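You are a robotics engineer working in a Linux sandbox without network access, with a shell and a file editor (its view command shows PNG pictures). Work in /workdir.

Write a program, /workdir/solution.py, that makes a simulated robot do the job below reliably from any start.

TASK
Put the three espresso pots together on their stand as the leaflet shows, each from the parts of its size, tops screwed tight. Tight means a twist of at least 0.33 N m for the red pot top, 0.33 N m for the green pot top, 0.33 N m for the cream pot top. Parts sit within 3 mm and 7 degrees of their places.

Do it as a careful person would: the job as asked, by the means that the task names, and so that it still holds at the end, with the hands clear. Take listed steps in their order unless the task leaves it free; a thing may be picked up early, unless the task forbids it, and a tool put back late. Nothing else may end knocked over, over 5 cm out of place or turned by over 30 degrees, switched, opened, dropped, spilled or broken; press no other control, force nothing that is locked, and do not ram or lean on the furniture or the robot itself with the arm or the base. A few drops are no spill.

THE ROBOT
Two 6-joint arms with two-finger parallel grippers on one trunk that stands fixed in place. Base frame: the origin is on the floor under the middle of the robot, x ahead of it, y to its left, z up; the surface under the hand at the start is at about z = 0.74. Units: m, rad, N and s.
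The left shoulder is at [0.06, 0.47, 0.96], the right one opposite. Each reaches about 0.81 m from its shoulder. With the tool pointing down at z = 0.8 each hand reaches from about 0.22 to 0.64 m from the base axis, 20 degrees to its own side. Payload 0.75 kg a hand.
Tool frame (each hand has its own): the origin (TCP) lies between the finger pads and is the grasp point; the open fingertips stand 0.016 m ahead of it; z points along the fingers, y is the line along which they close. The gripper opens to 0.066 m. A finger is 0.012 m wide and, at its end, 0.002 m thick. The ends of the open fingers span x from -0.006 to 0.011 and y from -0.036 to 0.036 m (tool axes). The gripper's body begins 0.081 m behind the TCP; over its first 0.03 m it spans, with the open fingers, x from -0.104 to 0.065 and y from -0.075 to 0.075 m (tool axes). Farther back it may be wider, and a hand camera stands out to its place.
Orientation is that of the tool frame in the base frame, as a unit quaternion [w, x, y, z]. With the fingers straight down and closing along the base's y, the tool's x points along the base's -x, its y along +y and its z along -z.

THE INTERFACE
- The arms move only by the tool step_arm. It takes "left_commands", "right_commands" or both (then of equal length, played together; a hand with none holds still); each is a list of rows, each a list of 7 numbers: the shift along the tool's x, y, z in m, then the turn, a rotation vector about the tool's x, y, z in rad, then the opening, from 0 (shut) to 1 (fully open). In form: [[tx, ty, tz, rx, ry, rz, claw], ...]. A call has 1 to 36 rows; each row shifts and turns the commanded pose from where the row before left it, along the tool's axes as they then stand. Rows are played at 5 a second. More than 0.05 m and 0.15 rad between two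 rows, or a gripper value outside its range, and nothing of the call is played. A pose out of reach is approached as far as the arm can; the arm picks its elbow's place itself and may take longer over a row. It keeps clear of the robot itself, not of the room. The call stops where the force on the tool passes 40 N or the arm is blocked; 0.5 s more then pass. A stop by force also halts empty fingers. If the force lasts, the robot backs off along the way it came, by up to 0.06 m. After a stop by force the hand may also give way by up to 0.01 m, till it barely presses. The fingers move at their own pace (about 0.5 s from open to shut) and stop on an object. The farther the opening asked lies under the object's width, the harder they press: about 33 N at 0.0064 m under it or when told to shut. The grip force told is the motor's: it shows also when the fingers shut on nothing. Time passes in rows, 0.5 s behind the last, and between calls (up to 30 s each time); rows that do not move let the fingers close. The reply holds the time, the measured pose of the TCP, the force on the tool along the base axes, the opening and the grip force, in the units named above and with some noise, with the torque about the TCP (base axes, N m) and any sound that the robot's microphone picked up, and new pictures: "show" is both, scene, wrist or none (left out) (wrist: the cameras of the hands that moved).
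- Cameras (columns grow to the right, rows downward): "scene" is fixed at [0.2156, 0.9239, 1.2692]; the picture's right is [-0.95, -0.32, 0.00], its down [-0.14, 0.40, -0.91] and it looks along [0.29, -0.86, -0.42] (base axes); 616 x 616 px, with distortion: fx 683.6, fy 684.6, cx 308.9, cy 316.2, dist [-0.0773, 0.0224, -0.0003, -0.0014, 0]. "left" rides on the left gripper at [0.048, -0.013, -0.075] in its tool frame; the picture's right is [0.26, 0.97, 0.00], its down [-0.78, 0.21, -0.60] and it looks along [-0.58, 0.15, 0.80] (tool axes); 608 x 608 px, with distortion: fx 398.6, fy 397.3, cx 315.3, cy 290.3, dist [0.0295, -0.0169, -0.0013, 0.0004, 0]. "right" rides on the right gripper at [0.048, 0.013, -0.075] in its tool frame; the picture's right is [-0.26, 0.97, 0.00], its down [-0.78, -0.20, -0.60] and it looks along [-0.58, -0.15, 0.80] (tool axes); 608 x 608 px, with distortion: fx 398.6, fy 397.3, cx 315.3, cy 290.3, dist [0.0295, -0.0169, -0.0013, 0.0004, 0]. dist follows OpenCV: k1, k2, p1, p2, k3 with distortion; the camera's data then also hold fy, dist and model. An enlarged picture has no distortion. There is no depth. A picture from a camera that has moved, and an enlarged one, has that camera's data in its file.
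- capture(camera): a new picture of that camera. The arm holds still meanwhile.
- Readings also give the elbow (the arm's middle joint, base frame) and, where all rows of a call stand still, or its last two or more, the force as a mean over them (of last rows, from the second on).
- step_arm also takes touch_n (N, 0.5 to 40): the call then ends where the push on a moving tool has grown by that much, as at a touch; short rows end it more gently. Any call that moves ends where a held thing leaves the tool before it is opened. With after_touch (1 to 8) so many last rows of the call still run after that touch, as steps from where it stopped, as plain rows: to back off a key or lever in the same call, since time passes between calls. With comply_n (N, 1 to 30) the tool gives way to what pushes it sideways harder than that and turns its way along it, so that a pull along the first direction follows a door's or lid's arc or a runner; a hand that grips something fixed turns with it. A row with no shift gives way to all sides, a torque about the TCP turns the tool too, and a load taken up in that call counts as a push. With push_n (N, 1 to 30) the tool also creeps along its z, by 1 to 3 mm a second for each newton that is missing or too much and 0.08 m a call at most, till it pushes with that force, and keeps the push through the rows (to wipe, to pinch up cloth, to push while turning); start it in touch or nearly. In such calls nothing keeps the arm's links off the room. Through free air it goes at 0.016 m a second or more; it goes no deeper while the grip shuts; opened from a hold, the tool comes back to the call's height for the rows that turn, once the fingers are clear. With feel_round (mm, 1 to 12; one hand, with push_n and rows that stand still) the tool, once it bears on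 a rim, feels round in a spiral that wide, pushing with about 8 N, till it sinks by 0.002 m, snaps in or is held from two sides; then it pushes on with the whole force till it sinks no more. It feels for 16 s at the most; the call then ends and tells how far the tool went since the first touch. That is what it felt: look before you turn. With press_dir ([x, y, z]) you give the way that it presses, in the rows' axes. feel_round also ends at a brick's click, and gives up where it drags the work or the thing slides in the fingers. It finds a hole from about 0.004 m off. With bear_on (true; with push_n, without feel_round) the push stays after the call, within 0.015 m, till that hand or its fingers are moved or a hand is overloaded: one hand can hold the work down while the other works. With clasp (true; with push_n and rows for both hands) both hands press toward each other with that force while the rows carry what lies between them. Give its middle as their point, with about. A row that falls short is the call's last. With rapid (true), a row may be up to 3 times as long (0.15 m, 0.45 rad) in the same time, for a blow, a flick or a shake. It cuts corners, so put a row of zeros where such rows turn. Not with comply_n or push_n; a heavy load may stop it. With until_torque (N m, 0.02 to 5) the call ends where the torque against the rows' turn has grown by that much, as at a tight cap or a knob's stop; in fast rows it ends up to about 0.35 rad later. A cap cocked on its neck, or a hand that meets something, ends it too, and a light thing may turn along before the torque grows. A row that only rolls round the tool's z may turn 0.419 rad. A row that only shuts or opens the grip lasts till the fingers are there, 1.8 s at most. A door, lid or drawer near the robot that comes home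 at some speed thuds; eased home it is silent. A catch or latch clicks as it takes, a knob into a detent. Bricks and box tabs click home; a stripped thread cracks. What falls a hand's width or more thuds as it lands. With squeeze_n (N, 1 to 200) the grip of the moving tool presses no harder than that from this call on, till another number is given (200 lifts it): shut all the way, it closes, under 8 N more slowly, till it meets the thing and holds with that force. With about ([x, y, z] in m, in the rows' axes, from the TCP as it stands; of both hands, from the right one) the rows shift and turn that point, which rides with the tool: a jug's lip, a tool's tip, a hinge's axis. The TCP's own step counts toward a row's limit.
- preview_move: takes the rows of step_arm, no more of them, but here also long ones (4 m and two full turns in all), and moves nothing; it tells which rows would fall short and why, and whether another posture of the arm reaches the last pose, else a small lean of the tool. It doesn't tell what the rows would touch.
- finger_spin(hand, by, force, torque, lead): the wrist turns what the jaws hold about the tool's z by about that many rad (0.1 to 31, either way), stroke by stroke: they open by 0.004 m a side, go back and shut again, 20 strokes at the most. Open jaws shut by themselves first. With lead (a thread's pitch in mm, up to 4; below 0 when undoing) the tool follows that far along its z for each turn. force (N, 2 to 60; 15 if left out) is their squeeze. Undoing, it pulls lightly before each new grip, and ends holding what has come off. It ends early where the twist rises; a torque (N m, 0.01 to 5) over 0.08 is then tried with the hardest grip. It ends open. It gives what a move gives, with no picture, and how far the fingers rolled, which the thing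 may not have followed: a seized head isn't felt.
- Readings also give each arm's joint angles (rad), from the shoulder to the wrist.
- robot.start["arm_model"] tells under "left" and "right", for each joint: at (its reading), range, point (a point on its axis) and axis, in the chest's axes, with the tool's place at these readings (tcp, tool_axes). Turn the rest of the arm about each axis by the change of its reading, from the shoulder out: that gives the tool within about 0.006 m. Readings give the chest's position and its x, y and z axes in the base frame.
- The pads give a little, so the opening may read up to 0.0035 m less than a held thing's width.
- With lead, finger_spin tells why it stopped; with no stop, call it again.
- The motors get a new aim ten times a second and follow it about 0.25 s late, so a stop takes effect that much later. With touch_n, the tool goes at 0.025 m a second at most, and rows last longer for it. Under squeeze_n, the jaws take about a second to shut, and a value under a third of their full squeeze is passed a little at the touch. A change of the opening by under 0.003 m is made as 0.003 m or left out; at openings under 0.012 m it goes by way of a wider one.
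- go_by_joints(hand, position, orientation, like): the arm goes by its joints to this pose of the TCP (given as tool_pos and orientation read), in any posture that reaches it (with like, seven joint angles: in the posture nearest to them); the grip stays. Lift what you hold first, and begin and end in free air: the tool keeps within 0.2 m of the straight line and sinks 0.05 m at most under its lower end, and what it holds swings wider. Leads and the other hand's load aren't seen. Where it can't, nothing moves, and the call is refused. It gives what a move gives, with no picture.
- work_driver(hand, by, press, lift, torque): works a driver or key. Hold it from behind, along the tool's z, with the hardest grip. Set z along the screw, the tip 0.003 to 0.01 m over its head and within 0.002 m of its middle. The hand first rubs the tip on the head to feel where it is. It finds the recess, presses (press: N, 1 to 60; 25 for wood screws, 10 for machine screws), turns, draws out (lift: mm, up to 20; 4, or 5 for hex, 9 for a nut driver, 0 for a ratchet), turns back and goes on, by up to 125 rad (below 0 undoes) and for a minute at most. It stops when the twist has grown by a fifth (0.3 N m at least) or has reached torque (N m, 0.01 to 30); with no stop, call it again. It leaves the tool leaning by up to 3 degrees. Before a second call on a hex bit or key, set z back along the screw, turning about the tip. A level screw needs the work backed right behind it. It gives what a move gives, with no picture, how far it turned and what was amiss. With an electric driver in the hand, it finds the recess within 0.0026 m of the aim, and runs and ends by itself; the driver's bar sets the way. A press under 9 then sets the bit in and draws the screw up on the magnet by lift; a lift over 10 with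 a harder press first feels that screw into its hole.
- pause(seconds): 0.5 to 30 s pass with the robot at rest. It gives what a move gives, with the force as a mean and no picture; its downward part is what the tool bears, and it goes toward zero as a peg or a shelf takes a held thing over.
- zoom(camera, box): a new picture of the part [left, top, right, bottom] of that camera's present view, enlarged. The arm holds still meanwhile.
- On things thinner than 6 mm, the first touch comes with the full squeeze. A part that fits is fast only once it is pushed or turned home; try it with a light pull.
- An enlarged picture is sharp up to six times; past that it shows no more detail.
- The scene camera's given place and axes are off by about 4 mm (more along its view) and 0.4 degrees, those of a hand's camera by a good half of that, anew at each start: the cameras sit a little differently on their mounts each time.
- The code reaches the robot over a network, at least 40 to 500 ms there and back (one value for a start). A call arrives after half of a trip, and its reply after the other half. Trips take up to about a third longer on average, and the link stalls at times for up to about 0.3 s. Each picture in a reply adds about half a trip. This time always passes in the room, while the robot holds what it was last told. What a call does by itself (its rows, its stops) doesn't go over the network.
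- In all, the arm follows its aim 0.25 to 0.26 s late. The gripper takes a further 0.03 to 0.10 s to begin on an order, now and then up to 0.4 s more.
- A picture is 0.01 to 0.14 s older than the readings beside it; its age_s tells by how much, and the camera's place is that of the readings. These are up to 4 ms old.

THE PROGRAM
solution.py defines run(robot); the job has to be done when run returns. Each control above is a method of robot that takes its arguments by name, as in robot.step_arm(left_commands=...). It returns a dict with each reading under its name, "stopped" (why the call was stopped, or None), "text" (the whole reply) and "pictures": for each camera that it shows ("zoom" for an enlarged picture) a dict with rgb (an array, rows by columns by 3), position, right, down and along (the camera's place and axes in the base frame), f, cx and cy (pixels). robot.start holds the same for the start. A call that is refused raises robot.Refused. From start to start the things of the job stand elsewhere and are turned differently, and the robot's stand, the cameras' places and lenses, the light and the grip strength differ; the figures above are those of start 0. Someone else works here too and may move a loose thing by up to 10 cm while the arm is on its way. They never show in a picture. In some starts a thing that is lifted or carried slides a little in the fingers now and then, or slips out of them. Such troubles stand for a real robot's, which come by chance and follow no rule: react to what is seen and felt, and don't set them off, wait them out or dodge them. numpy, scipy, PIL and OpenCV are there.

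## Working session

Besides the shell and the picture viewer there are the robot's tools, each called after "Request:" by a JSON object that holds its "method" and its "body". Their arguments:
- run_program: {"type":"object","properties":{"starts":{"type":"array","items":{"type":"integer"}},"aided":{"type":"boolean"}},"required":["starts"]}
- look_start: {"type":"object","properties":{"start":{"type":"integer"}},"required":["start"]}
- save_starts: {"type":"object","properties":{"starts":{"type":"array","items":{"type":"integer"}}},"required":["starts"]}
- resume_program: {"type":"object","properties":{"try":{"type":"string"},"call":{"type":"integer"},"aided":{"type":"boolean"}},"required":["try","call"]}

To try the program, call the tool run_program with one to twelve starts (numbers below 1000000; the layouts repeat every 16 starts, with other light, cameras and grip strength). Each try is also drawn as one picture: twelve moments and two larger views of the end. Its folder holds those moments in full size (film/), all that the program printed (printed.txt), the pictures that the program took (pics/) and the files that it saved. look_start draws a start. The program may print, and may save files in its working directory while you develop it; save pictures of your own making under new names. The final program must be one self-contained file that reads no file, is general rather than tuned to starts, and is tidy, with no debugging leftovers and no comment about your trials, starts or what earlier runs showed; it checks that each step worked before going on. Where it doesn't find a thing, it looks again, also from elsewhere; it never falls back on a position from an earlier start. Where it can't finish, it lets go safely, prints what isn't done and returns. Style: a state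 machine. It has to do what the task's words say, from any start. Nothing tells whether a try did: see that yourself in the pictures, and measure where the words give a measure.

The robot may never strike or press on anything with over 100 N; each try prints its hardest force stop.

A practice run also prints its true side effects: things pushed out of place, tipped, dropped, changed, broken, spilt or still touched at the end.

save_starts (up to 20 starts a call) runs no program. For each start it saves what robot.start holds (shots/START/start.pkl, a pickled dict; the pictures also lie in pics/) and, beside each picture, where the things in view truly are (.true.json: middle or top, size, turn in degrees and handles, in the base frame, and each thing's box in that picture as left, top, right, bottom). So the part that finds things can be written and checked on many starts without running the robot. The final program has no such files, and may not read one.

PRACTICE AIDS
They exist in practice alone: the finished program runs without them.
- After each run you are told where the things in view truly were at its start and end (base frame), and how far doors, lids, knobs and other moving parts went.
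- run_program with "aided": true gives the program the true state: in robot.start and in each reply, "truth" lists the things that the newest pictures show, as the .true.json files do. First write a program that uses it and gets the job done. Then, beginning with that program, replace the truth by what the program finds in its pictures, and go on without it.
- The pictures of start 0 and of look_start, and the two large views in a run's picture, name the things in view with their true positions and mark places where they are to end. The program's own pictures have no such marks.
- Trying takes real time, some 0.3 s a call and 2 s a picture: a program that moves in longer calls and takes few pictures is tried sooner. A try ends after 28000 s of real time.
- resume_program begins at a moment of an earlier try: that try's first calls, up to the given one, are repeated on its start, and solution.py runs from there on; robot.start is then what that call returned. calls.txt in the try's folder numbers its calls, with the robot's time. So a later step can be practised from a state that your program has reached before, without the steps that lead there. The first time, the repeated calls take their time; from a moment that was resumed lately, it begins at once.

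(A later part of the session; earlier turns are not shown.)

```bash
cd /workdir; cat src/70_job* | head -c 29000
```

```text
# ---------------------------------------------------------------- the job

def way_out(pose):
    """The way nearest to straight up along which open fingers leave what is between them."""
    return unit(np.array([0, 0, 1.0]) - pose[Z, Y] * pose[:3, Y])


class Job:
    """The state machine. Each state is a method that does one step, checks it, and names the next state."""

    PATIENCE = 8
    SIGHTINGS = [(0.33, 0, 0, 0), (0.25, 0.1, -1, 0), (0.22, 0.4, -2.2, 0), (0.22, 0.35, 0, 0.3), (0.22, 0.8, 0, 0),
                 (0.22, 0.35, 0, -0.3), (0.25, 0.1, 1, 0), (0.22, 0.4, 2.2, 0)]
    SURVEY = np.array([(0.32, 0.08), (0.32, 0.3), (0.32, 0.54), (0.48, 0.44), (0.48, 0.18), (0.62, 0.08), (0.62, 0.32),
                       (0.62, 0.56), (0.76, 0.44), (0.76, 0.2)])
    CORNERS = np.array([(0.255, -0.72), (0.86, 0.66)])
    THREAD_LEAD, THREAD_DEPTH, TIGHT, AMPLE_TURN = 2.5 * MM / (2 * np.pi), 5 * MM, 0.33, 18.5

    def __init__(self, robot):
        self.robot, self.room = robot, Room()
        self.hands = [Hand(robot, side) for side in ("left", "right")]
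        self.steps = [self.room.parts[kind, size] for kind in STEPS for size in range(3)]
        self.state, self.setbacks = "calibrate", 0
        self.hand, self.part, self.way = self.hands[0], None, None
        self.origin, self.station, self.sighted = None, None, None
        self.looks, self.lowerings, self.span, self.inside = 0, 0, 0.0, False

    def step(self):
        try:
            self.state = getattr(self, self.state)()
        except (Trouble, self.robot.Refused) as trouble:
            self.note(f"In state {self.state}: {trouble}")
            self.state = {"recover": "finish", "finish": None}.get(self.state, "recover")

    # ------------------------------------------------------------ helpers

    def note(self, setback):
        """Tells of a setback, and remembers where the hand was, so that the next try differs."""
        print(setback)
        (self.part or self).setbacks += 1
        if self.part:
            self.part.failures.append(self.hand.pose())

    def park(self, hand):
        if not hand.parked:
            hand.open_to(FULL_OPENING)
            hand.follow(self.room.path(hand, shift(0.3, -0.47 * hand.mirror, 1.03) @ tool_down(0)))
            hand.parked = True

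    def travel(self, hand, pose):
        """Takes a hand through free air to a pose, with the other one out of its way."""
        self.park(self.hands[hand is self.hands[0]])
        self.hand, hand.parked = hand, False
        hand.follow(self.room.path(hand, pose), speed=0.65 if hand.load else 1, rest=1)

    def overlook(self, places, distance, aside=0.0):
        """Views from above of some places on the table, each by the hand on that side."""
        views = []
        for place in sorted(places, key=lambda place: (place[Y] < 0) != (self.hand.side == "right")):
            hand, target = self.hands[int(place[Y] < 0)], np.r_[place[:2], TABLE]
            pose = self.room.sighting(hand, target, distance, 0.6 * hand.heading_to(target) + aside * hand.mirror, -0.25)
            if pose is not None:
                hand.open_to(FULL_OPENING)
                self.travel(hand, pose)
                views.append(hand.look())
        return views

    def search(self, views, low, high):
        """Looks in the views for all parts that have no pose."""
        for view in views:
            view.cover([apply(self.room.leaflet, Leaflet.CORNERS)])
        wanted = [part for part in self.room.parts.values() if part.pose is None and (part in self.steps or not self.part)]
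        area = Area(np.maximum(low, self.CORNERS[0]), np.minimum(high, self.CORNERS[1]))
        Search(views, area).find(wanted, self.room.known())
        self.room.left_end = max([self.room.left_end] + [part.pose[Y, 3] + 0.13 for part in self.room.known()])

    def look_at(self, part):
        return self.hand.look(apply(part.pose, [0, 0, part.shape.height * 0.6]), part.shape.radius + 28 * MM)

    def overhead(self, hand, part):
        """A tool pose for a steep look at a part; None if the hand has none."""
        middle = apply(part.pose, part.middle)
        return self.room.sighting(hand, middle, 0.28, hand.heading_to(middle), -0.2)

    def examine(self, part, view):
        """Measures a loose part anew. False if it isn't there."""
        fit = examined(part, view, near(self.room.known(part), part.pose, 70 * MM))
        perched = part.lowest(fit.pose) > TABLE + 25 * MM and not part.placed
        least = part.LEAST + (0.05 if lying(fit.pose) else -0.1 if perched else -0.05)
        found = fit.support > least and part.lowest(fit.pose) > TABLE - 7 * MM
        if found:
            part.pose = part.oriented(fit.pose, [view])
        return found

    def hiders(self, thing):
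        return near(self.room.known(thing), thing.pose, 0.2)

    def measure_seat(self):
        """Measures what takes the part anew, and with it the rest of that pot."""
        seat, pot = self.room.seat_of(self.part), self.room.pot(self.part.size)
        view = self.look_at(seat)
        for reach in (4 * MM, 12 * MM):
            fit = seat_fit(seat, view, self.hiders(seat), reach)
            if fit.support > 0.35:
                move = fit.pose @ inverse(seat.pose)
                for thing in {seat, *pot}:
                    thing.pose = move @ thing.pose
                return
        raise Trouble(f"the place of the {self.part.name} is not seen")

    def measure_load(self, least=0.0):
        """Measures how the part lies in the fingers; a change under the least is left out."""
        hand, part = self.hand, self.part
        part.pose = hand.pose() @ hand.load_pose
        fit = held_fit(part, self.look_at(part), hand.pose())
        if fit.support < 0.25:
            raise Trouble(f"the {part.name} is not seen in the fingers")
        if length(apply(fit.pose, part.points()) - apply(part.pose, part.points())).mean() > least:
            part.pose, hand.load_pose = fit.pose, inverse(hand.pose()) @ fit.pose

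    def delivery(self):
        """The tool pose that has the held part at its place."""
        place = self.way.place
        if self.way.final:
            place = self.room.place_of(self.part)
            place = place @ turn(Z, self.part.SPINS[np.abs(wrapped(self.part.SPINS + yaw_of(place) - yaw_of(self.way.place))).argmin()])
        return place @ inverse(self.hand.load_pose)

    def reach(self, pose, point, height):
        """Brings the open fingers down round something from a height."""
        hand, above = self.hand, shift(*height * way_out(pose)) @ pose
        hand.glide(above, speed=0.4)
        hand.settle(above, point, across=1 * MM, along=2.5 * MM, tries=5)
        hand.glide(pose, speed=0.15)
        hand.settle(pose, point, across=1 * MM, along=0.8 * MM, tries=5)

    def shut(self, squeeze):
        """Shuts the fingers; a part that shifts between them as they close may stop the call."""
        try:
            self.hand.grip(0, squeeze_n=squeeze)
        except Trouble:
            self.hand.grip(0)

    def draw_in(self):
        """Draws the fingers together inside a top, and checks that they have come off its wall."""
        opening = max(self.span - 19 * MM, 14 * MM)
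        for rest in (1, 8):
            self.hand.grip(opening, rest)
            if self.hand.opening < opening + 6 * MM:
                return
        raise Trouble(f"the fingers are caught in the {self.part.name}")

    def let_go(self):
        """Frees the fingers from what they are round or in, and lifts them off it."""
        hand = self.hand
        hand.load = None
        if self.inside:
            self.draw_in()
        else:
            hand.grip(max(hand.opening + 9 * MM, 13 * MM))
        hand.withdraw(30 * MM * way_out(hand.pose()), speed=0.3)
        self.inside = False

    def holds(self):
        return self.hand.opening > max(1.5 * MM, 0.5 * self.part.width)

    # ------------------------------------------------------------ getting to know the room

    def calibrate(self):
        """Finds the stand, and learns from sightings of it how the arms and cameras truly sit."""
        for hand in self.hands:
            hand.synchronise()
            self.park(hand)
            hand.find_mount(self.robot.capture(camera=hand.side)["pictures"][hand.side])
        middle, picture = np.array([0.5, 0, TABLE]), self.robot.capture(camera="scene")["pictures"]["scene"]
        fit = find_stand(View(picture, camera_pose(picture)), middle)
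        fit = fit or next(filter(None, (find_stand(view, middle) for view in self.overlook([(0.5, 0.1), (0.5, -0.1)], 0.42))), None)
        if fit is None:
            raise Trouble("the stand is not seen")
        calibration = Calibration(self.hands, shift(*fit.pose[:2, 3], TABLE) @ turn(Z, yaw_of(fit.pose)))
        for hand, (distance, lean, roll, side) in itertools.product(self.hands, self.SIGHTINGS):
            target = calibration.stand[:3, 3]
            pose = self.room.sighting(hand, target, distance, hand.heading_to(target), lean, turn(X, side) @ turn(Z, roll))
            if pose is not None:
                self.travel(hand, pose)
                view = hand.look()
                start = slid(Stand(), calibration.stand, [view], 0.03 if hand.sightings else 0.06)[0]
                fit = Fit(Stand(), start, [0.02] * 3 + [0.06] * 3, [view], np.array([10, 7, 5, 3, 2, 1.5]) * MM)
                if fit.support > 0.45:
                    calibration.add(view, fit)
                    calibration.solve()
        if min(len(hand.sightings) for hand in self.hands) < 4:
            raise Trouble("the stand was not seen from enough sides")
        self.room.set_stand(calibration.stand)
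        return "survey"

    def survey(self):
        """Looks over the whole table for the leaflet and the loose parts; again from elsewhere if one is missing."""
        room = self.room
        before = {part: part.pose for part in self.steps if not part.placed}
        for part in before:
            part.pose = None
        for offset, distance, aside in (((0, 0), 0.42, 0), ((0.03, 0.05), 0.36, 0.7)):
            views = self.overlook([*(self.SURVEY + offset), *((self.SURVEY + offset) * [1, -1])], distance, aside)
            room.leaflet = find_leaflet(views, room.stand) if room.leaflet is None else room.leaflet
            if room.leaflet is not None:
                self.search(views, *self.CORNERS)
                room.bare = room.bare or bare_spots(views)
                if all(part.pose is not None for part in self.steps):
                    break
            views.clear()
        for part, pose in before.items():
            part.pose = pose if part.pose is None else part.pose
        if room.leaflet is None:
            raise Trouble("the leaflet is not seen")
        for size in range(3):
            cup, basket = room.parts[Cup, size], room.parts[Basket, size]
            if cup.pose is None and basket.pose is not None and not basket.placed and not lying(basket.pose):
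                cup.pose = shift(*basket.pose[:2, 3], BOARD) if basket.pose[Z, 3] > TABLE + 5 * MM else None
        return "choose"

    def locate(self):
        """Looks for a part round the spot where it was last. One that was lost at its place may sit there after all."""
        part, place = self.part, self.room.place_of(self.part)
        part.lost_at, part.pose = apply(part.pose, part.middle), None
        offsets = np.array([(-0.06, 0), (0.03, 0.07), (0.03, -0.07)]) @ turn(Z, part.setbacks)[:2, :2]
        views = self.overlook(part.lost_at[:2] + offsets, 0.33)
        if views:
            self.search(views, part.lost_at[:2] - 0.2, part.lost_at[:2] + 0.2)
        if part.pose is None and length((part.lost_at - place[:3, 3])[:2]) < 35 * MM and self.looks < 3:
            part.pose, self.station = place, None
            return "verify"
        return "choose"

    # ------------------------------------------------------------ moving a part

    def choose(self):
        """Takes the leaflet's next step, for the pots not given up: a missing part first, else the least troubled one."""
        lost = {part.size for part in self.steps if part.setbacks > self.PATIENCE}
        due = [part for part in self.steps if part.size not in lost and not (part.placed and part.tight)]
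        if not due:
            return "finish"
        self.part = min((part for part in due if type(part) is type(due[0])),
                        key=lambda part: (part.pose is not None, part.setbacks // 3))
        self.looks, self.station, self.sighted = 0, None, None
        if self.part.pose is None:
            self.part.setbacks += self.PATIENCE // 2
            return "survey"
        if self.part.placed:
            return "enter"
        self.way = self.room.route(self.hands, self.part)
        if self.way.cost == np.inf:
            self.note(f"No hand can take the {self.part.name} where it is seen.")
            return "locate"
        return "approach"

    def unsighted(self):
        """Whether the part will hide its place once it is held, and the hand has not measured that place yet."""
        return isinstance(self.part, Top) and self.way.final and self.sighted is not self.way.hand

    def sight(self):
        """Measures the part's place with the empty hand, turned as it will bring the part."""
        part, hand, room, seat = self.part, self.way.hand, self.room, self.room.seat_of(self.part)
        hand.open_to(FULL_OPENING)
        self.travel(hand, room.vantage(hand, self.way.place @ self.way.grasp, part, seat, room.pot(part.size)[1:]))
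        self.measure_seat()
        self.sighted = hand
        return "approach"

    def close_vantage(self):
        """A tool pose over the grasp from which the camera sees the part."""
        part, hand, pose = self.part, self.way.hand, self.part.pose @ self.way.grasp
        hand.open_to(part.width + 14 * MM)
        return self.room.vantage(hand, shift(*part.over() * way_out(pose)) @ pose, part, part)

    def approach(self):
        """Measures the part from close by with the hand turned as it will take it; or from above, if that view is poor."""
        if self.unsighted():
            return "sight"
        part, hand, pose, steep = self.part, self.way.hand, self.close_vantage(), None
        if unit((pose @ hand.mount)[:3, 3] - apply(part.pose, part.middle))[Z] < 0.45 or part.setbacks % 2:
            steep = self.overhead(hand, part)
        self.travel(hand, pose if steep is None else steep)
        if not self.examine(part, self.look_at(part)):
            self.note(f"The {part.name} is not where it was.")
            return "locate"
        part.pose, self.looks = part.levelled(part.pose), self.looks + 1
        self.way = self.room.route(self.hands if self.looks < 3 else [hand], part)
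        if self.way.cost == np.inf:
            raise Trouble(f"no hand can take the {part.name}")
        turned = steep is None and length(between(pose, part.pose @ self.way.grasp)[3:]) > 0.4
        if self.unsighted() or self.looks < 4 and (self.way.hand is not hand or turned):
            return "approach"
        return "take" if steep is None else "align"

    def align(self):
        """Corrects a measure from above by a look with the hand turned as it will take the part."""
        part = self.part
        self.travel(self.hand, self.close_vantage())
        fit = flat_fit(part, self.look_at(part), near(self.room.known(part), part.pose, 70 * MM))
        if fit.support < 0.15:
            self.note(f"The {part.name} is no longer seen.")
            return "locate"
        part.pose = part.levelled(fit.pose) if fit.support > 0.3 else part.pose
        return "take"

    def take(self):
        """Grips the part, checks its width, and lifts it."""
        part, hand = self.part, self.hand
        self.reach(part.pose @ self.way.grasp, Fingers.TIP, part.over())
        self.shut(part.SQUEEZE)
        if not self.holds() or not -3.5 * MM < hand.opening - part.width < part.SLACK * MM:
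            raise Trouble(f"the fingers did not close on the {part.name} as they should")
        if part.HOLD:
            self.shut(part.HOLD)
        pads = Fingers.TIP - [0, 0, part.bite]
        hand.load, hand.load_pose, self.origin = part, inverse(hand.pose()) @ part.pose, part.pose
        hand.load_pose[Y, 3] -= apply(hand.load_pose @ self.way.grasp, pads)[Y]
        lifts = np.array([shift(z=height * MM) for height in (20, 35, 50, 65, 80)])
        gaps = self.room.clearance(apply(lifts @ hand.pose(), hand.points()), [part])
        hand.withdraw(lifts[np.argmax(gaps >= min(8 * MM, gaps.max())), :3, 3], speed=0.3)
        return "carry"

    def carry(self):
        """Brings the part over its place, and measures both from there."""
        part, hand, room = self.part, self.hand, self.room
        pose = shift(z=part.hover()) @ self.delivery()
        seat, measuring = room.seat_of(part), self.way.final and not self.sighted
        others = [other for other in room.pot(part.size) if other is not seat]
        self.travel(hand, room.vantage(hand, pose, part, seat, others) if measuring else shift(z=20 * MM) @ pose)
        if not self.holds():
            raise Trouble(f"the {part.name} has slipped out")
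        self.measure_load()
        if measuring:
            self.measure_seat()
        self.lowerings = 0
        return "lower"

    def lower(self):
        """Lines the part up, lowers it as far as the fingers allow, and lets go; or lifts it again if it is held up."""
        part, hand = self.part, self.hand
        entry, stop = (part.ENTRY * MM, part.STOP * MM) if self.way.final else (4 * MM, (1 if part.TIPPY else -1) * MM)
        hand.glide(*(shift(z=height) @ self.delivery() for height in (part.hover(), entry + 3 * MM)), speed=0.3, rest=1)
        self.measure_load(1 * MM)
        pose, point = self.delivery(), apply(hand.load_pose, [0, 0, part.nose * self.way.final])
        spare = (1 if stop < entry else 0.5) * MM
        ready = hand.settle(shift(z=entry + spare) @ pose, point, along=2 * spare + 0.8 * MM, tries=12, lifting=False)
        if stop < entry:
            ready = hand.sink(shift(z=stop) @ pose, point)
        self.lowerings += 1
        if not ready and self.lowerings < 3:
            return "lower"
        part.pose = pose @ hand.load_pose
        self.let_go()
        self.station, self.looks = hand.pose(), 0
        return "verify" if self.way.final else "choose"

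    def verify(self):
        """Checks that the part sits in its place."""
        part, hand, room = self.part, self.way.hand, self.room
        place = room.place_of(part)
        part.pose, self.looks = shift(*place[:3, 3]) @ turn(Z, yaw_of(part.pose)), self.looks + 1
        pose = self.overhead(hand, part) if self.station is None or self.looks > 1 else None
        if pose is None:
            station = hand.pose() if self.station is None else self.station
            pose = room.vantage(hand, shift(z=-15 * MM) @ station, part, part, room.pot(part.size))
        self.travel(hand, pose)
        view = self.look_at(part)
        fit = placed_fit(part, view, self.hiders(part))
        if fit.support > part.LEAST - 0.05:
            part.pose = part.oriented(fit.pose, [view])
        elif not self.examine(part, view):
            self.note(f"The {part.name} is not seen in its place.")
            return "verify" if self.looks == 1 else "locate"
        miss = part.pose[:3, 3] - place[:3, 3]
        twisted = len(part.SPINS) < len(SPINS) and abs(wrapped(yaw_of(part.pose) - yaw_of(place), np.pi / 5)) > 6 * DEG
        if length(miss[:2]) < part.OFF_CENTRE * MM and miss[Z] < 2 * MM and tilt_of(part.pose) < 2.7 * DEG and not twisted:
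            part.pose, part.placed = shift(z=-miss[Z]) @ part.levelled(part.pose), True
            return "choose"
        self.note(f"The {part.name} does not sit well.")
        fits = room.parts[Boiler, part.size].width + length(miss[:2]) + 2 * MM < FULL_OPENING
        flat = isinstance(part, (Gasket, Disc)) and length(miss) < 8 * MM
        return "centre" if flat and fits and part.setbacks % 3 and part.setbacks <= self.PATIENCE else "choose"

    def centre(self):
        """Nudges a gasket or disc home, along its slope, by a light pinch of the boiler's neck."""
        hand, part, boiler = self.hand, self.part, self.room.parts[Boiler, self.part.size]
        miss = (part.pose - boiler.pose)[:2, 3]
        pose = self.room.pinch(hand, boiler, unit(part.pose[:2, Z] if tilt_of(part.pose) > 2 * DEG else miss))
        hand.open_to(FULL_OPENING)
        self.travel(hand, shift(z=35 * MM) @ pose)
        self.reach(shift(*miss / 2) @ pose, Fingers.TIP, 18 * MM)
        self.shut(6)
        self.let_go()
        self.station, self.looks = hand.pose(), 0
        return "verify"

    # ------------------------------------------------------------ screwing a top

    def enter(self):
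        """Puts the fingers into the top, and spreads them to feel its width."""
        top = self.part
        self.way = self.room.strokes(self.hands, top)
        if self.way.cost == np.inf:
            raise Trouble(f"no hand can turn the {top.name}")
        hand, hub = self.way.hand, top.hub(self.way.lean)
        hand.open_to(max(top.span - 20 * MM, 15 * MM))
        self.travel(hand, self.room.vantage(hand, shift(z=25 * MM) @ top.spread(self.way, 1), top, top))
        if not self.examine(top, self.look_at(top)):
            self.note(f"The {top.name} is not seen on its boiler.")
            top.placed, self.looks = False, 0
            return "locate"
        top.pose, top.drift = top.levelled(top.pose), 0.0
        top.turned, top.push = min(top.turned, self.AMPLE_TURN - 2.5), min(top.push, 20)
        self.inside, self.span = True, top.span
        self.reach(top.spread(self.way, 1), hub, 25 * MM)
        hand.grip(top.span + 2 * MM, rest=2, squeeze_n=200)
        self.span = hand.opening - np.clip(0.47 * (top.span + 2 * MM - hand.opening), 0, 3 * MM)
        return "stroke"

    def stroke(self):
        """Turns the top by one stroke and feels the twist. The push lets the boiler slip on the stand only when it is tight."""
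        top, hand, way = self.part, self.hand, self.way
        hub, poses, ahead = top.hub(way.lean), top.spread(way, np.linspace(1, -1, 9)), turn(Z, way.heading)[:3, X]
        offsets = np.array([shift(*share * top.drift * ahead) for share in np.linspace(0.4, 1, 9)])
        arc, pressed = hand.joints(poses), hand.joints(offsets @ poses)
        hand.press(arc[0], hub, (0, 0, 4, 8), self.span - 2 * MM)
        hand.press(pressed[0], hub, (12, top.push), self.span + 3 * MM)
        strain = hand.force
        hand.follow(pressed, speed=0.6, rest=1, point=hub, push=top.push)
        miss, strain = hand.miss(poses[-1], hub)[:3], max(strain, hand.force)
        if miss[Z] < -10 * MM:
            raise Trouble(f"the fingers have lost the {top.name}")
        top.twists.append(hand.twist)
        hand.press(arc[-1], hub, (8, 0), self.span - 2 * MM)
        self.draw_in()
        if top.turned * self.THREAD_LEAD < self.THREAD_DEPTH:
            top.pose = shift(z=-2 * way.half * self.THREAD_LEAD) @ top.pose
        top.turned += 2 * way.half
        if (top.rises()[-3:] > self.TIGHT + 0.03).sum() >= 2 or top.turned > self.AMPLE_TURN + 3 * (way.lean < 0.4):
            return "leave"
        top.drift = np.clip(top.drift + 0.6 * miss @ ahead, -8 * MM, 8 * MM)
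        if top.turned > 8 and top.push < 21 or top.turned > 13.5 and strain < 31:
            top.push = min(top.push + 3, 31)
        elif strain > 37:
            top.push -= 2
        hand.follow(np.vstack([hand.q, arc[::-1]]), rest=1)
        hand.settle(top.spread(way, 1), hub, across=1 * MM, along=2 * MM, tries=2)
        return "stroke"

    def leave(self):
        """Takes the fingers out, and checks that the top has gone down its thread and is tight."""
        top, hand = self.part, self.hand
        self.let_go()
        self.travel(hand, self.room.vantage(hand, shift(z=-15 * MM) @ hand.pose(), top, top))
        if not self.examine(top, self.look_at(top)):
            raise Trouble(f"the {top.name} is not seen")
        depth = self.room.place_of(top)[Z, 3] - top.pose[Z, 3]
        twisted = top.rises()[-4:].max() > self.TIGHT or top.turned > self.AMPLE_TURN
        top.pose, top.tight = top.levelled(top.pose), depth > 3 * MM and twisted
        if not top.tight:
            self.note(f"The {top.name} is not tight yet.")
            top.setbacks, top.placed = top.setbacks + 2, depth > 0.5 * MM
            top.turned, top.twists = max(depth, 0) / self.THREAD_LEAD, []
        return "choose"

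    # ------------------------------------------------------------ setbacks, and the end

    def recover(self):
        """Frees the hand after a setback, keeping hold of a part if it still can go on with it."""
        hand, part, lately = self.hand, self.part, self.hand.lately
        hand.read(self.robot.pause(seconds=1))
        hand.synchronise()
        if hand.load and self.holds():
            hand.withdraw([0, 0, 20 * MM])
            if part.setbacks > self.PATIENCE:
                self.way = self.way._replace(place=self.origin, final=False)
            if part.setbacks <= self.PATIENCE + 2:
                return "carry"
        if hand.load and not self.holds():
            part.pose, hand.load, self.looks = hand.pose(lately) @ hand.load_pose, None, 0
            hand.withdraw([0, 0, 30 * MM])
            return "locate"
        if part is None:
            return "finish" if self.setbacks > 2 else "calibrate" if self.room.stand is None else "survey"
        self.let_go()
        return "choose"

    def finish(self):
        """Takes the hands clear, and tells what is not done."""
        for part in self.steps:
            if not (part.placed and part.tight):
                print(f"Not done: the {part.name} is not {'tight' if part.placed else 'in its place'}.")
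        for hand in sorted(self.hands, key=lambda hand: hand is not self.hand):
            if hand is not self.hand or not self.inside:
                self.park(hand)


def run(robot):
    job = Job(robot)
    while job.state:
        job.step()
```

```bash
cd /workdir; cat src/30_vision* src/40_shapes*
```

```text
# ---------------------------------------------------------------- pictures and edge fitting

FINE = np.array([2.5, 1.5, 1, 0.6, 0.5]) * MM


class View:
    """A picture with its camera's pose, and the part of it that the fingers cover."""

    def __init__(self, picture, pose):
        self.rgb, self.pose = picture["rgb"], pose
        self.focal = np.array([picture["f"], picture.get("fy", picture["f"])])
        self.centre = np.array([picture["cx"], picture["cy"]])
        self.distortion = np.array(picture.get("dist", np.zeros(5)), float)
        self.size = np.array(self.rgb.shape[1::-1])
        self.image, self.blurs = cv2.GaussianBlur(self.rgb.astype(np.uint16) * 256, (0, 0), 0.8), {}
        self.covered = np.zeros(self.rgb.shape[:2], np.uint8)

    @property
    def eye(self):
        return self.pose[:3, 3]

    def project(self, points):
        local = (np.asarray(points) - self.eye) @ self.pose[:3, :3]
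        depth = np.maximum(local[..., 2], 5 * MM)
        x, y = local[..., 0] / depth, local[..., 1] / depth
        k1, k2, p1, p2, k3 = self.distortion
        r2 = np.minimum(x * x + y * y, 2.0)
        gain = 1 + r2 * (k1 + r2 * (k2 + r2 * k3))
        return np.stack([x * gain + 2 * p1 * x * y + p2 * (r2 + 2 * x * x),
                         y * gain + p1 * (r2 + 2 * y * y) + 2 * p2 * x * y], -1) * self.focal + self.centre

    def scale(self, point):
        """Pixels per metre at a point."""
        return self.focal[0] / max((point - self.eye) @ self.pose[:3, 2], 0.02)

    def blurred(self, width):
        level = max(0, round(np.log2(width)))
        if level not in self.blurs:
            self.blurs[level] = cv2.GaussianBlur(self.rgb, (0, 0), 0.6 * 2 ** level)
        return self.blurs[level]

    def cover(self, hulls):
        for hull in hulls:
            corners = np.clip(self.project(hull), -20000, 20000).astype(np.int32)
            cv2.fillConvexPoly(self.covered, cv2.convexHull(corners), 1)

    def shows(self, pixels):
        inside = np.all((pixels > 3) & (pixels < self.size - 4), axis=-1)
        index = np.clip(pixels, 0, self.size - 1).astype(int)
        return inside & (self.covered[index[..., 1], index[..., 0]] == 0)

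    def sample(self, pixels, image=None):
        grid = np.asarray(pixels, np.float32)
        grid = grid if grid.ndim == 3 else grid[None]
        image, depth = (self.image, 256) if image is None else (image, 1)
        values = cv2.remap(image, grid[..., 0], grid[..., 1], cv2.INTER_LINEAR, borderMode=cv2.BORDER_REPLICATE) / np.float32(depth)
        return values if np.ndim(pixels) == 3 else values[0]

    def find_edges(self, pixels, normals, signed, reach):
        """Offset along each normal to the likeliest edge within reach, and its strength."""
        steps = np.arange(-reach - 1.5, reach + 1.51, 0.5)
        line = pixels[:, None] + normals[:, None] * steps[:, None]
        side = normals[:, None, ::-1] * [1.5, -1.5]
        profile = sum(self.sample(line + k * side) for k in (-1, 0, 1)) / 3
        change = profile[:, 2:] - profile[:, :-2]
        slope = np.where(signed[:, None], change.mean(2), length(change) / np.sqrt(3))
        middle, steps = slope[:, 1:-1], steps[2:-2]
        peak = (middle >= slope[:, :-2]) & (middle > slope[:, 2:]) & (middle > 1.0)
        merit = np.where(peak, np.abs(middle) ** 0.7 * np.exp(-0.5 * (1.3 * steps / reach) ** 2), 0)
        row, best = np.arange(len(pixels)), merit.argmax(1)
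        a, b, c = (slope[row, best + k] for k in range(3))
        return steps[best] + 0.25 * (a - c) / np.minimum(a - 2 * b + c, -1e-6), np.where(merit.max(1) > 0, b, 0)


def hidden(points, eye, hiders):
    found = np.zeros(len(points), bool)
    for hider in hiders:
        back = inverse(hider.pose)
        found |= hider.shape.hides(apply(back, points), apply(back, eye), 1 * MM)
    return found


class Outline:
    """The edges of a shape that one view should show, as points with normals in the picture.

    A shape lists an edge point as nine numbers: its place, its tangent, and the direction
    of the brighter side (zero if that may be either).
    """

    def __init__(self, shape, pose, view, hiders=()):
        edges = shape.edges(apply(inverse(pose), view.eye))
        points = apply(pose, edges[:, :3])
        keep = view.shows(view.project(points))
        keep[keep] = ~hidden(points[keep], view.eye, hiders)
        self.view, self.local = view, edges[keep, :3]
        self.pixels = view.project(points[keep])
        along, bright = (view.project(apply(pose, self.local + 1e-4 * edges[keep, k:k + 3])) - self.pixels
                         for k in (3, 6))
        self.normals = unit(along)[:, ::-1] * [1, -1]
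        self.normals[(bright * self.normals).sum(1) < 0] *= -1
        self.signed = edges[keep, 6:].any(1)
        self.offsets, self.strengths = np.zeros((2, len(self.local)))

    def search(self, reach):
        if len(self.local):
            self.offsets, self.strengths = self.view.find_edges(self.pixels, self.normals, self.signed, reach)
        return self

    def misses(self, pose):
        """Distances in pixels from the edges found to the shape at this pose."""
        return ((self.view.project(apply(pose, self.local)) - self.pixels) * self.normals).sum(1) - self.offsets


def slid(shape, pose, views, reach, hiders=(), axes=np.eye(3)):
    """The pose slid along the first two axes to where the views show the shape's edges best, and that merit."""
    step = max(0.5 * MM, reach / 16, 1 / max(view.scale(pose[:3, 3]) for view in views))
    grid = np.array(list(itertools.product(np.arange(-reach, reach + step / 2, step), repeat=2)))
    merit, count = np.zeros(len(grid)), 10
    for view in views:
        outline = Outline(shape, pose, view, hiders)
        if len(outline.local):
            points, width = apply(pose, outline.local), max(1.0, step * view.scale(pose[:3, 3]))
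            slope = np.stack([view.project(points + MM * axes[:, k]) - outline.pixels for k in (X, Y)], 1) / MM
            pixels, across = outline.pixels[:, None] + grid @ slope, outline.normals[:, None] * width
            change = view.sample(pixels + across, view.blurred(width)) - view.sample(pixels - across, view.blurred(width))
            strength = np.where(outline.signed[:, None], change.mean(2), 0.8 * length(change) / np.sqrt(3))
            merit += np.tanh(strength / 25).sum(0)
            count += len(points)
    best = np.argmax(merit * (1 - 0.1 * (length(grid) / reach) ** 2))
    return shift(*(axes[:, :2] @ grid[best])) @ pose, merit[best] / count


class Fit:
    """Pose of a shape that best matches the edges in some views, held near a prior by its spread.

    The spread gives standard deviations of a step (shift, turn) in the given axes.
    """

    def __init__(self, shape, prior, spread, views, reaches, hiders=(), start=None, axes=np.eye(3)):
        self.pose = prior if start is None else start
        stiffness = np.kron(np.eye(2), axes.T) / np.array(spread)[:, None]
        for reach in reaches:
            pixels = [max(1.5, reach * view.scale(self.pose[:3, 3])) for view in views]
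            self.outlines = [Outline(shape, self.pose, v, hiders).search(p) for v, p in zip(views, pixels)]
            counts = [len(outline.local) for outline in self.outlines]
            soft = np.repeat(np.maximum(np.array(pixels) / 5, 0.5), counts)
            strengths = np.concatenate([outline.strengths for outline in self.outlines])
            trust = np.clip(strengths / 8, 0, 1) * 0.1 / soft ** 2
            slope = np.stack([self.misses(nudged(self.pose, step)) for step in np.eye(6) * 1e-6], 1)
            slope = (slope - self.misses(self.pose)[:, None]) / 1e-6
            for width in (4, 2, 1, 1):
                misses = self.misses(self.pose)
                weights = trust / (1 + (misses / soft / width) ** 2) ** 1.5
                self.information = slope.T @ (slope * weights[:, None])
                pull = slope.T @ (weights * misses) + stiffness.T @ stiffness @ between(prior, self.pose)
                self.pose = nudged(self.pose, -np.linalg.solve(self.information + stiffness.T @ stiffness, pull))
        self.count = len(strengths)
        hits = np.clip(strengths / 5, 0, 1) * np.exp(-0.5 * (self.misses(self.pose) / (1.6 * soft)) ** 2)
        self.support = hits.sum() / (self.count + 10)

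    def misses(self, pose):
        return np.concatenate([outline.misses(pose) for outline in self.outlines])


def surest(fits):
    return max(fits, key=lambda fit: fit.support)


def line_edge(start, end, bright=(0, 0, 0), count=20):
    start, end = np.array(start, float), np.array(end, float)
    shares = (np.arange(count)[:, None] + 0.5) / count
    return np.hstack([start + shares * (end - start), np.tile([*unit(end - start), *bright], (count, 1))])


def ring_edge(radius, height, outward=0, upward=0, sides=0, count=60):
    """A level circle or polygon; the brighter side lies so far outward and upward of it."""
    angle = (np.arange(count) + 0.5) * 2 * np.pi / count
    facing = angle - wrapped(angle - np.pi / sides, 2 * np.pi / sides) if sides else angle
    radius = radius * np.cos(np.pi / sides) / np.cos(angle - facing) if sides else radius
    cos, sin, one = np.cos(facing), np.sin(facing), np.ones(count)
    return np.stack([radius * np.cos(angle), radius * np.sin(angle), height * one, -sin, cos, 0 * one,
                     outward * cos, outward * sin, upward * one], 1)


# ---------------------------------------------------------------- shapes

class Fingers:
    """Both fingers at an opening, in the tool frame. Lengths of one finger are in mm from its inner face."""

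    TIP = np.array([3.0, 0, 16]) * MM
    BLADE = [(-1.8, 0, 16), (7.8, 0, 16), (7.8, 2.2, 16), (-1.8, 2.2, 16),
             (-19, 4.7, -32), (-19, 23, -32), (22, 4.7, -32), (18, 23, -32)]
    KNUCKLE = [(x, y, z) for y in (6.5, 27) for x, z in ((-19, -32), (16, -32), (24, -42), (28, -54), (20, -70), (-27, -58))]

    def __init__(self, opening):
        self.opening = opening

    def both(self, points):
        points = np.array(points) * MM + [0, self.opening / 2, 0]
        return points, points * [1, -1, 1]

    def hulls(self, margin=0.7 * MM):
        return [hull + margin * np.sign(hull - hull.mean(0)) for hull in self.both(self.BLADE) + self.both(self.KNUCKLE)]

    def points(self):
        blade = np.linspace(self.BLADE[:4], np.array(self.BLADE)[[4, 6, 7, 5]], 5).reshape(-1, 3)
        return np.vstack(self.both(np.vstack([blade, self.KNUCKLE])))

    def edges(self, eye):
        corners = self.both([(4.7, 0, 16), (-0.7, 0, 16), (-2.6, 0.2, 13.7), (-18.3, 4.56, -30),
                             (8.42, 2.95, 14), (13.25, 13.42, -10)])
        return np.vstack([edge for side, c in zip((1, -1), corners) for edge in (
            line_edge(c[0], c[1], (0, -side, 1), 10), line_edge(c[2], c[3], (-1, -side, 0), 30),
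            line_edge(c[4], c[5], (0, side, 1), 30))])


class Body:
    """A shape at a pose."""

    def __init__(self, shape, pose):
        self.shape, self.pose = shape, pose


class Ring:
    """A ring seat of the stand; the origin lies on the deck in its middle."""

    TOP, WALL, BEVEL = 6 * MM, 4.5 * MM, 0.75 * MM

    def __init__(self, size):
        self.radius, self.height = (37.6 + 4 * size) * MM, 0.0

    def edges(self, eye):
        found = []
        for radius, facing in ((self.radius, 1), (self.radius - self.WALL, -1)):
            for height, upward in ((self.TOP - self.BEVEL, 1), (self.BEVEL, -1)):
                ring = ring_edge(radius, height, upward=upward)
                found.append(ring[facing * (unit(ring[:, :2]) * unit(eye - ring[:, :3])[:, :2]).sum(1) > 0.15])
        return np.vstack(found)


class Stand:
    """The board with its three ring seats; the origin lies under its middle."""

    HALF, DECK = np.array([125, 108.5]) * MM, 12 * MM
    RINGS = [Ring(size) for size in range(3)]
    SEATS = np.array([(-72.0, -55.25, 12), (68.27, -53.25, 12), (0.17, 55.13, 12)]) * MM
    SPOTS = np.array([(-88, 70, 12), (88, 70, 12), (-3, -78, 12)]) * MM

    def edges(self, eye):
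        found = [ring.edges(eye - seat) + np.r_[seat, np.zeros(6)] for ring, seat in zip(self.RINGS, self.SEATS)]
        corners = np.array([(1, 1), (-1, 1), (-1, -1), (1, -1)]) * (self.HALF - 0.6 * MM)
        for a, b in zip(corners, np.roll(corners, -1, 0)):
            outward = unit(a + b)
            if outward @ (eye[:2] - a) < 0:
                found.append(line_edge([*a, self.DECK], [*b, self.DECK], [*outward, 0], 40))
        return np.vstack(found)


class Leaflet:
    """The leaning card; the origin lies under the middle of its lower edge."""

    FACE = shift(z=4 * MM) @ turn(Y, 30 * DEG)
    HALF_WIDTH, HEIGHT = 211 * MM, 300 * MM
    CORNERS = apply(FACE, np.array([(0, 1, 1), (0, 1, 0), (0, -1, 0), (0, -1, 1)]) * [0, HALF_WIDTH, HEIGHT])

    def edges(self, eye):
        return np.vstack([line_edge(a, b, count=40) for a, b in zip(self.CORNERS, self.CORNERS[1:])])


class Lathe:
    """A part that is round or ten-sided about its z axis, with the origin under its middle.

    All is given in mm. slices: (height, inner radius, outer radius) from bottom to top;
    faceted: the heights between which it is ten-sided; rims: (radius, height, outward, upward)
    as for ring_edge; flanks: (radius, height, radius, height, outward) of walls seen in outline;
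    ribs: (radius, height, radius, height) of the edges between the ten sides.
    """

    def __init__(self, slices, rims, flanks=(), faceted=(0, 0), ribs=()):
        self.slices, self.faceted = np.array(slices) * MM, np.array(faceted) * MM
        self.rims, self.flanks = rims, flanks
        self.height, self.radius = self.slices[-1, 0], self.slices[:, 2].max()
        self.levels = np.unique(np.r_[self.slices[:, 0], np.arange(0, self.height, 4 * MM)])
        corners = turn(Z, np.arange(10) * np.pi / 5)[:, :3, :3] * MM
        self.rings = np.vstack(
            [ring_edge(r * MM, z * MM, outward, upward, 10 * self.is_faceted(z * MM), 60 if r > 10 else 24 if r > 6 else 16)
             for r, z, outward, upward in rims]
            + [line_edge(corner @ [r0, 0, z0], corner @ [r1, 0, z1], count=5) for r0, z0, r1, z1 in ribs for corner in corners])

    def is_faceted(self, height):
        return (height > self.faceted[0]) & (height < self.faceted[1])

    def walls(self, heights):
        return (np.interp(heights, self.slices[:, 0], self.slices[:, k]) for k in (1, 2))

    def hides(self, points, eye, margin):
        """Which points have this part between them and the eye."""
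        rays = eye - points
        share = (self.levels - points[:, 2:]) / (rays[:, 2:] + 1e-9)
        passed, z = (share < 1) & (share * np.abs(rays[:, 2:]) > 0.3 * MM), self.levels
        if abs(eye[Z] - self.height / 2) < length(eye[:2]):
            abreast = -(points * rays)[:, :2].sum(1, keepdims=True) / (rays[:, :2] ** 2).sum(1, keepdims=True)
            more = abreast + np.linspace(-1, 1, 7) * self.radius / length(rays)[:, None]
            heights = points[:, 2:] + more * rays[:, 2:]
            passed = np.hstack([passed, (more * length(rays)[:, None] > 3 * MM) & (heights > 0) & (heights < self.height)])
            share, z = np.hstack([share, more]), np.hstack([np.broadcast_to(z, share.shape), heights])
        x, y = (points[:, k:k + 1] + share * rays[:, k:k + 1] for k in (X, Y))
        facet = np.cos(wrapped(np.arctan2(y, x) - np.pi / 10, np.pi / 5)) / np.cos(np.pi / 10)
        radius = np.hypot(x, y) * np.where(self.is_faceted(z), facet, 1)
        inner, outer = self.walls(z)
        outside, within = passed & (radius > outer + margin), passed & (radius < inner - margin)
        starts_outside = np.hypot(points[:, 0], points[:, 1]) > np.mean([*self.walls(points[:, 2])], 0) + margin
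        starts_outside &= points[:, 2] < self.height - 4 * MM
        return (passed & ~outside & ~within).any(1) | ((outside.any(1) | starts_outside) & within.any(1))

    def edges(self, eye):
        found = [self.rings]
        bearing, distance = np.arctan2(eye[1], eye[0]), np.hypot(eye[0], eye[1])
        for r0, z0, r1, z1, outward in self.flanks:
            cosine = (r0 * MM + (eye[2] - z0 * MM) * (r1 - r0) / (z1 - z0)) / (distance + 1e-9)
            for angle in bearing + np.arccos(cosine) * np.array([1, -1]) if abs(cosine) < 1 else ():
                out = np.array([np.cos(angle), np.sin(angle), 0])
                found.append(line_edge((r0 * out + [0, 0, z0]) * MM, (r1 * out + [0, 0, z1]) * MM, outward * out, 10))
        found = np.vstack(found)
        return found[~self.hides(found[:, :3], eye, 0)]
```

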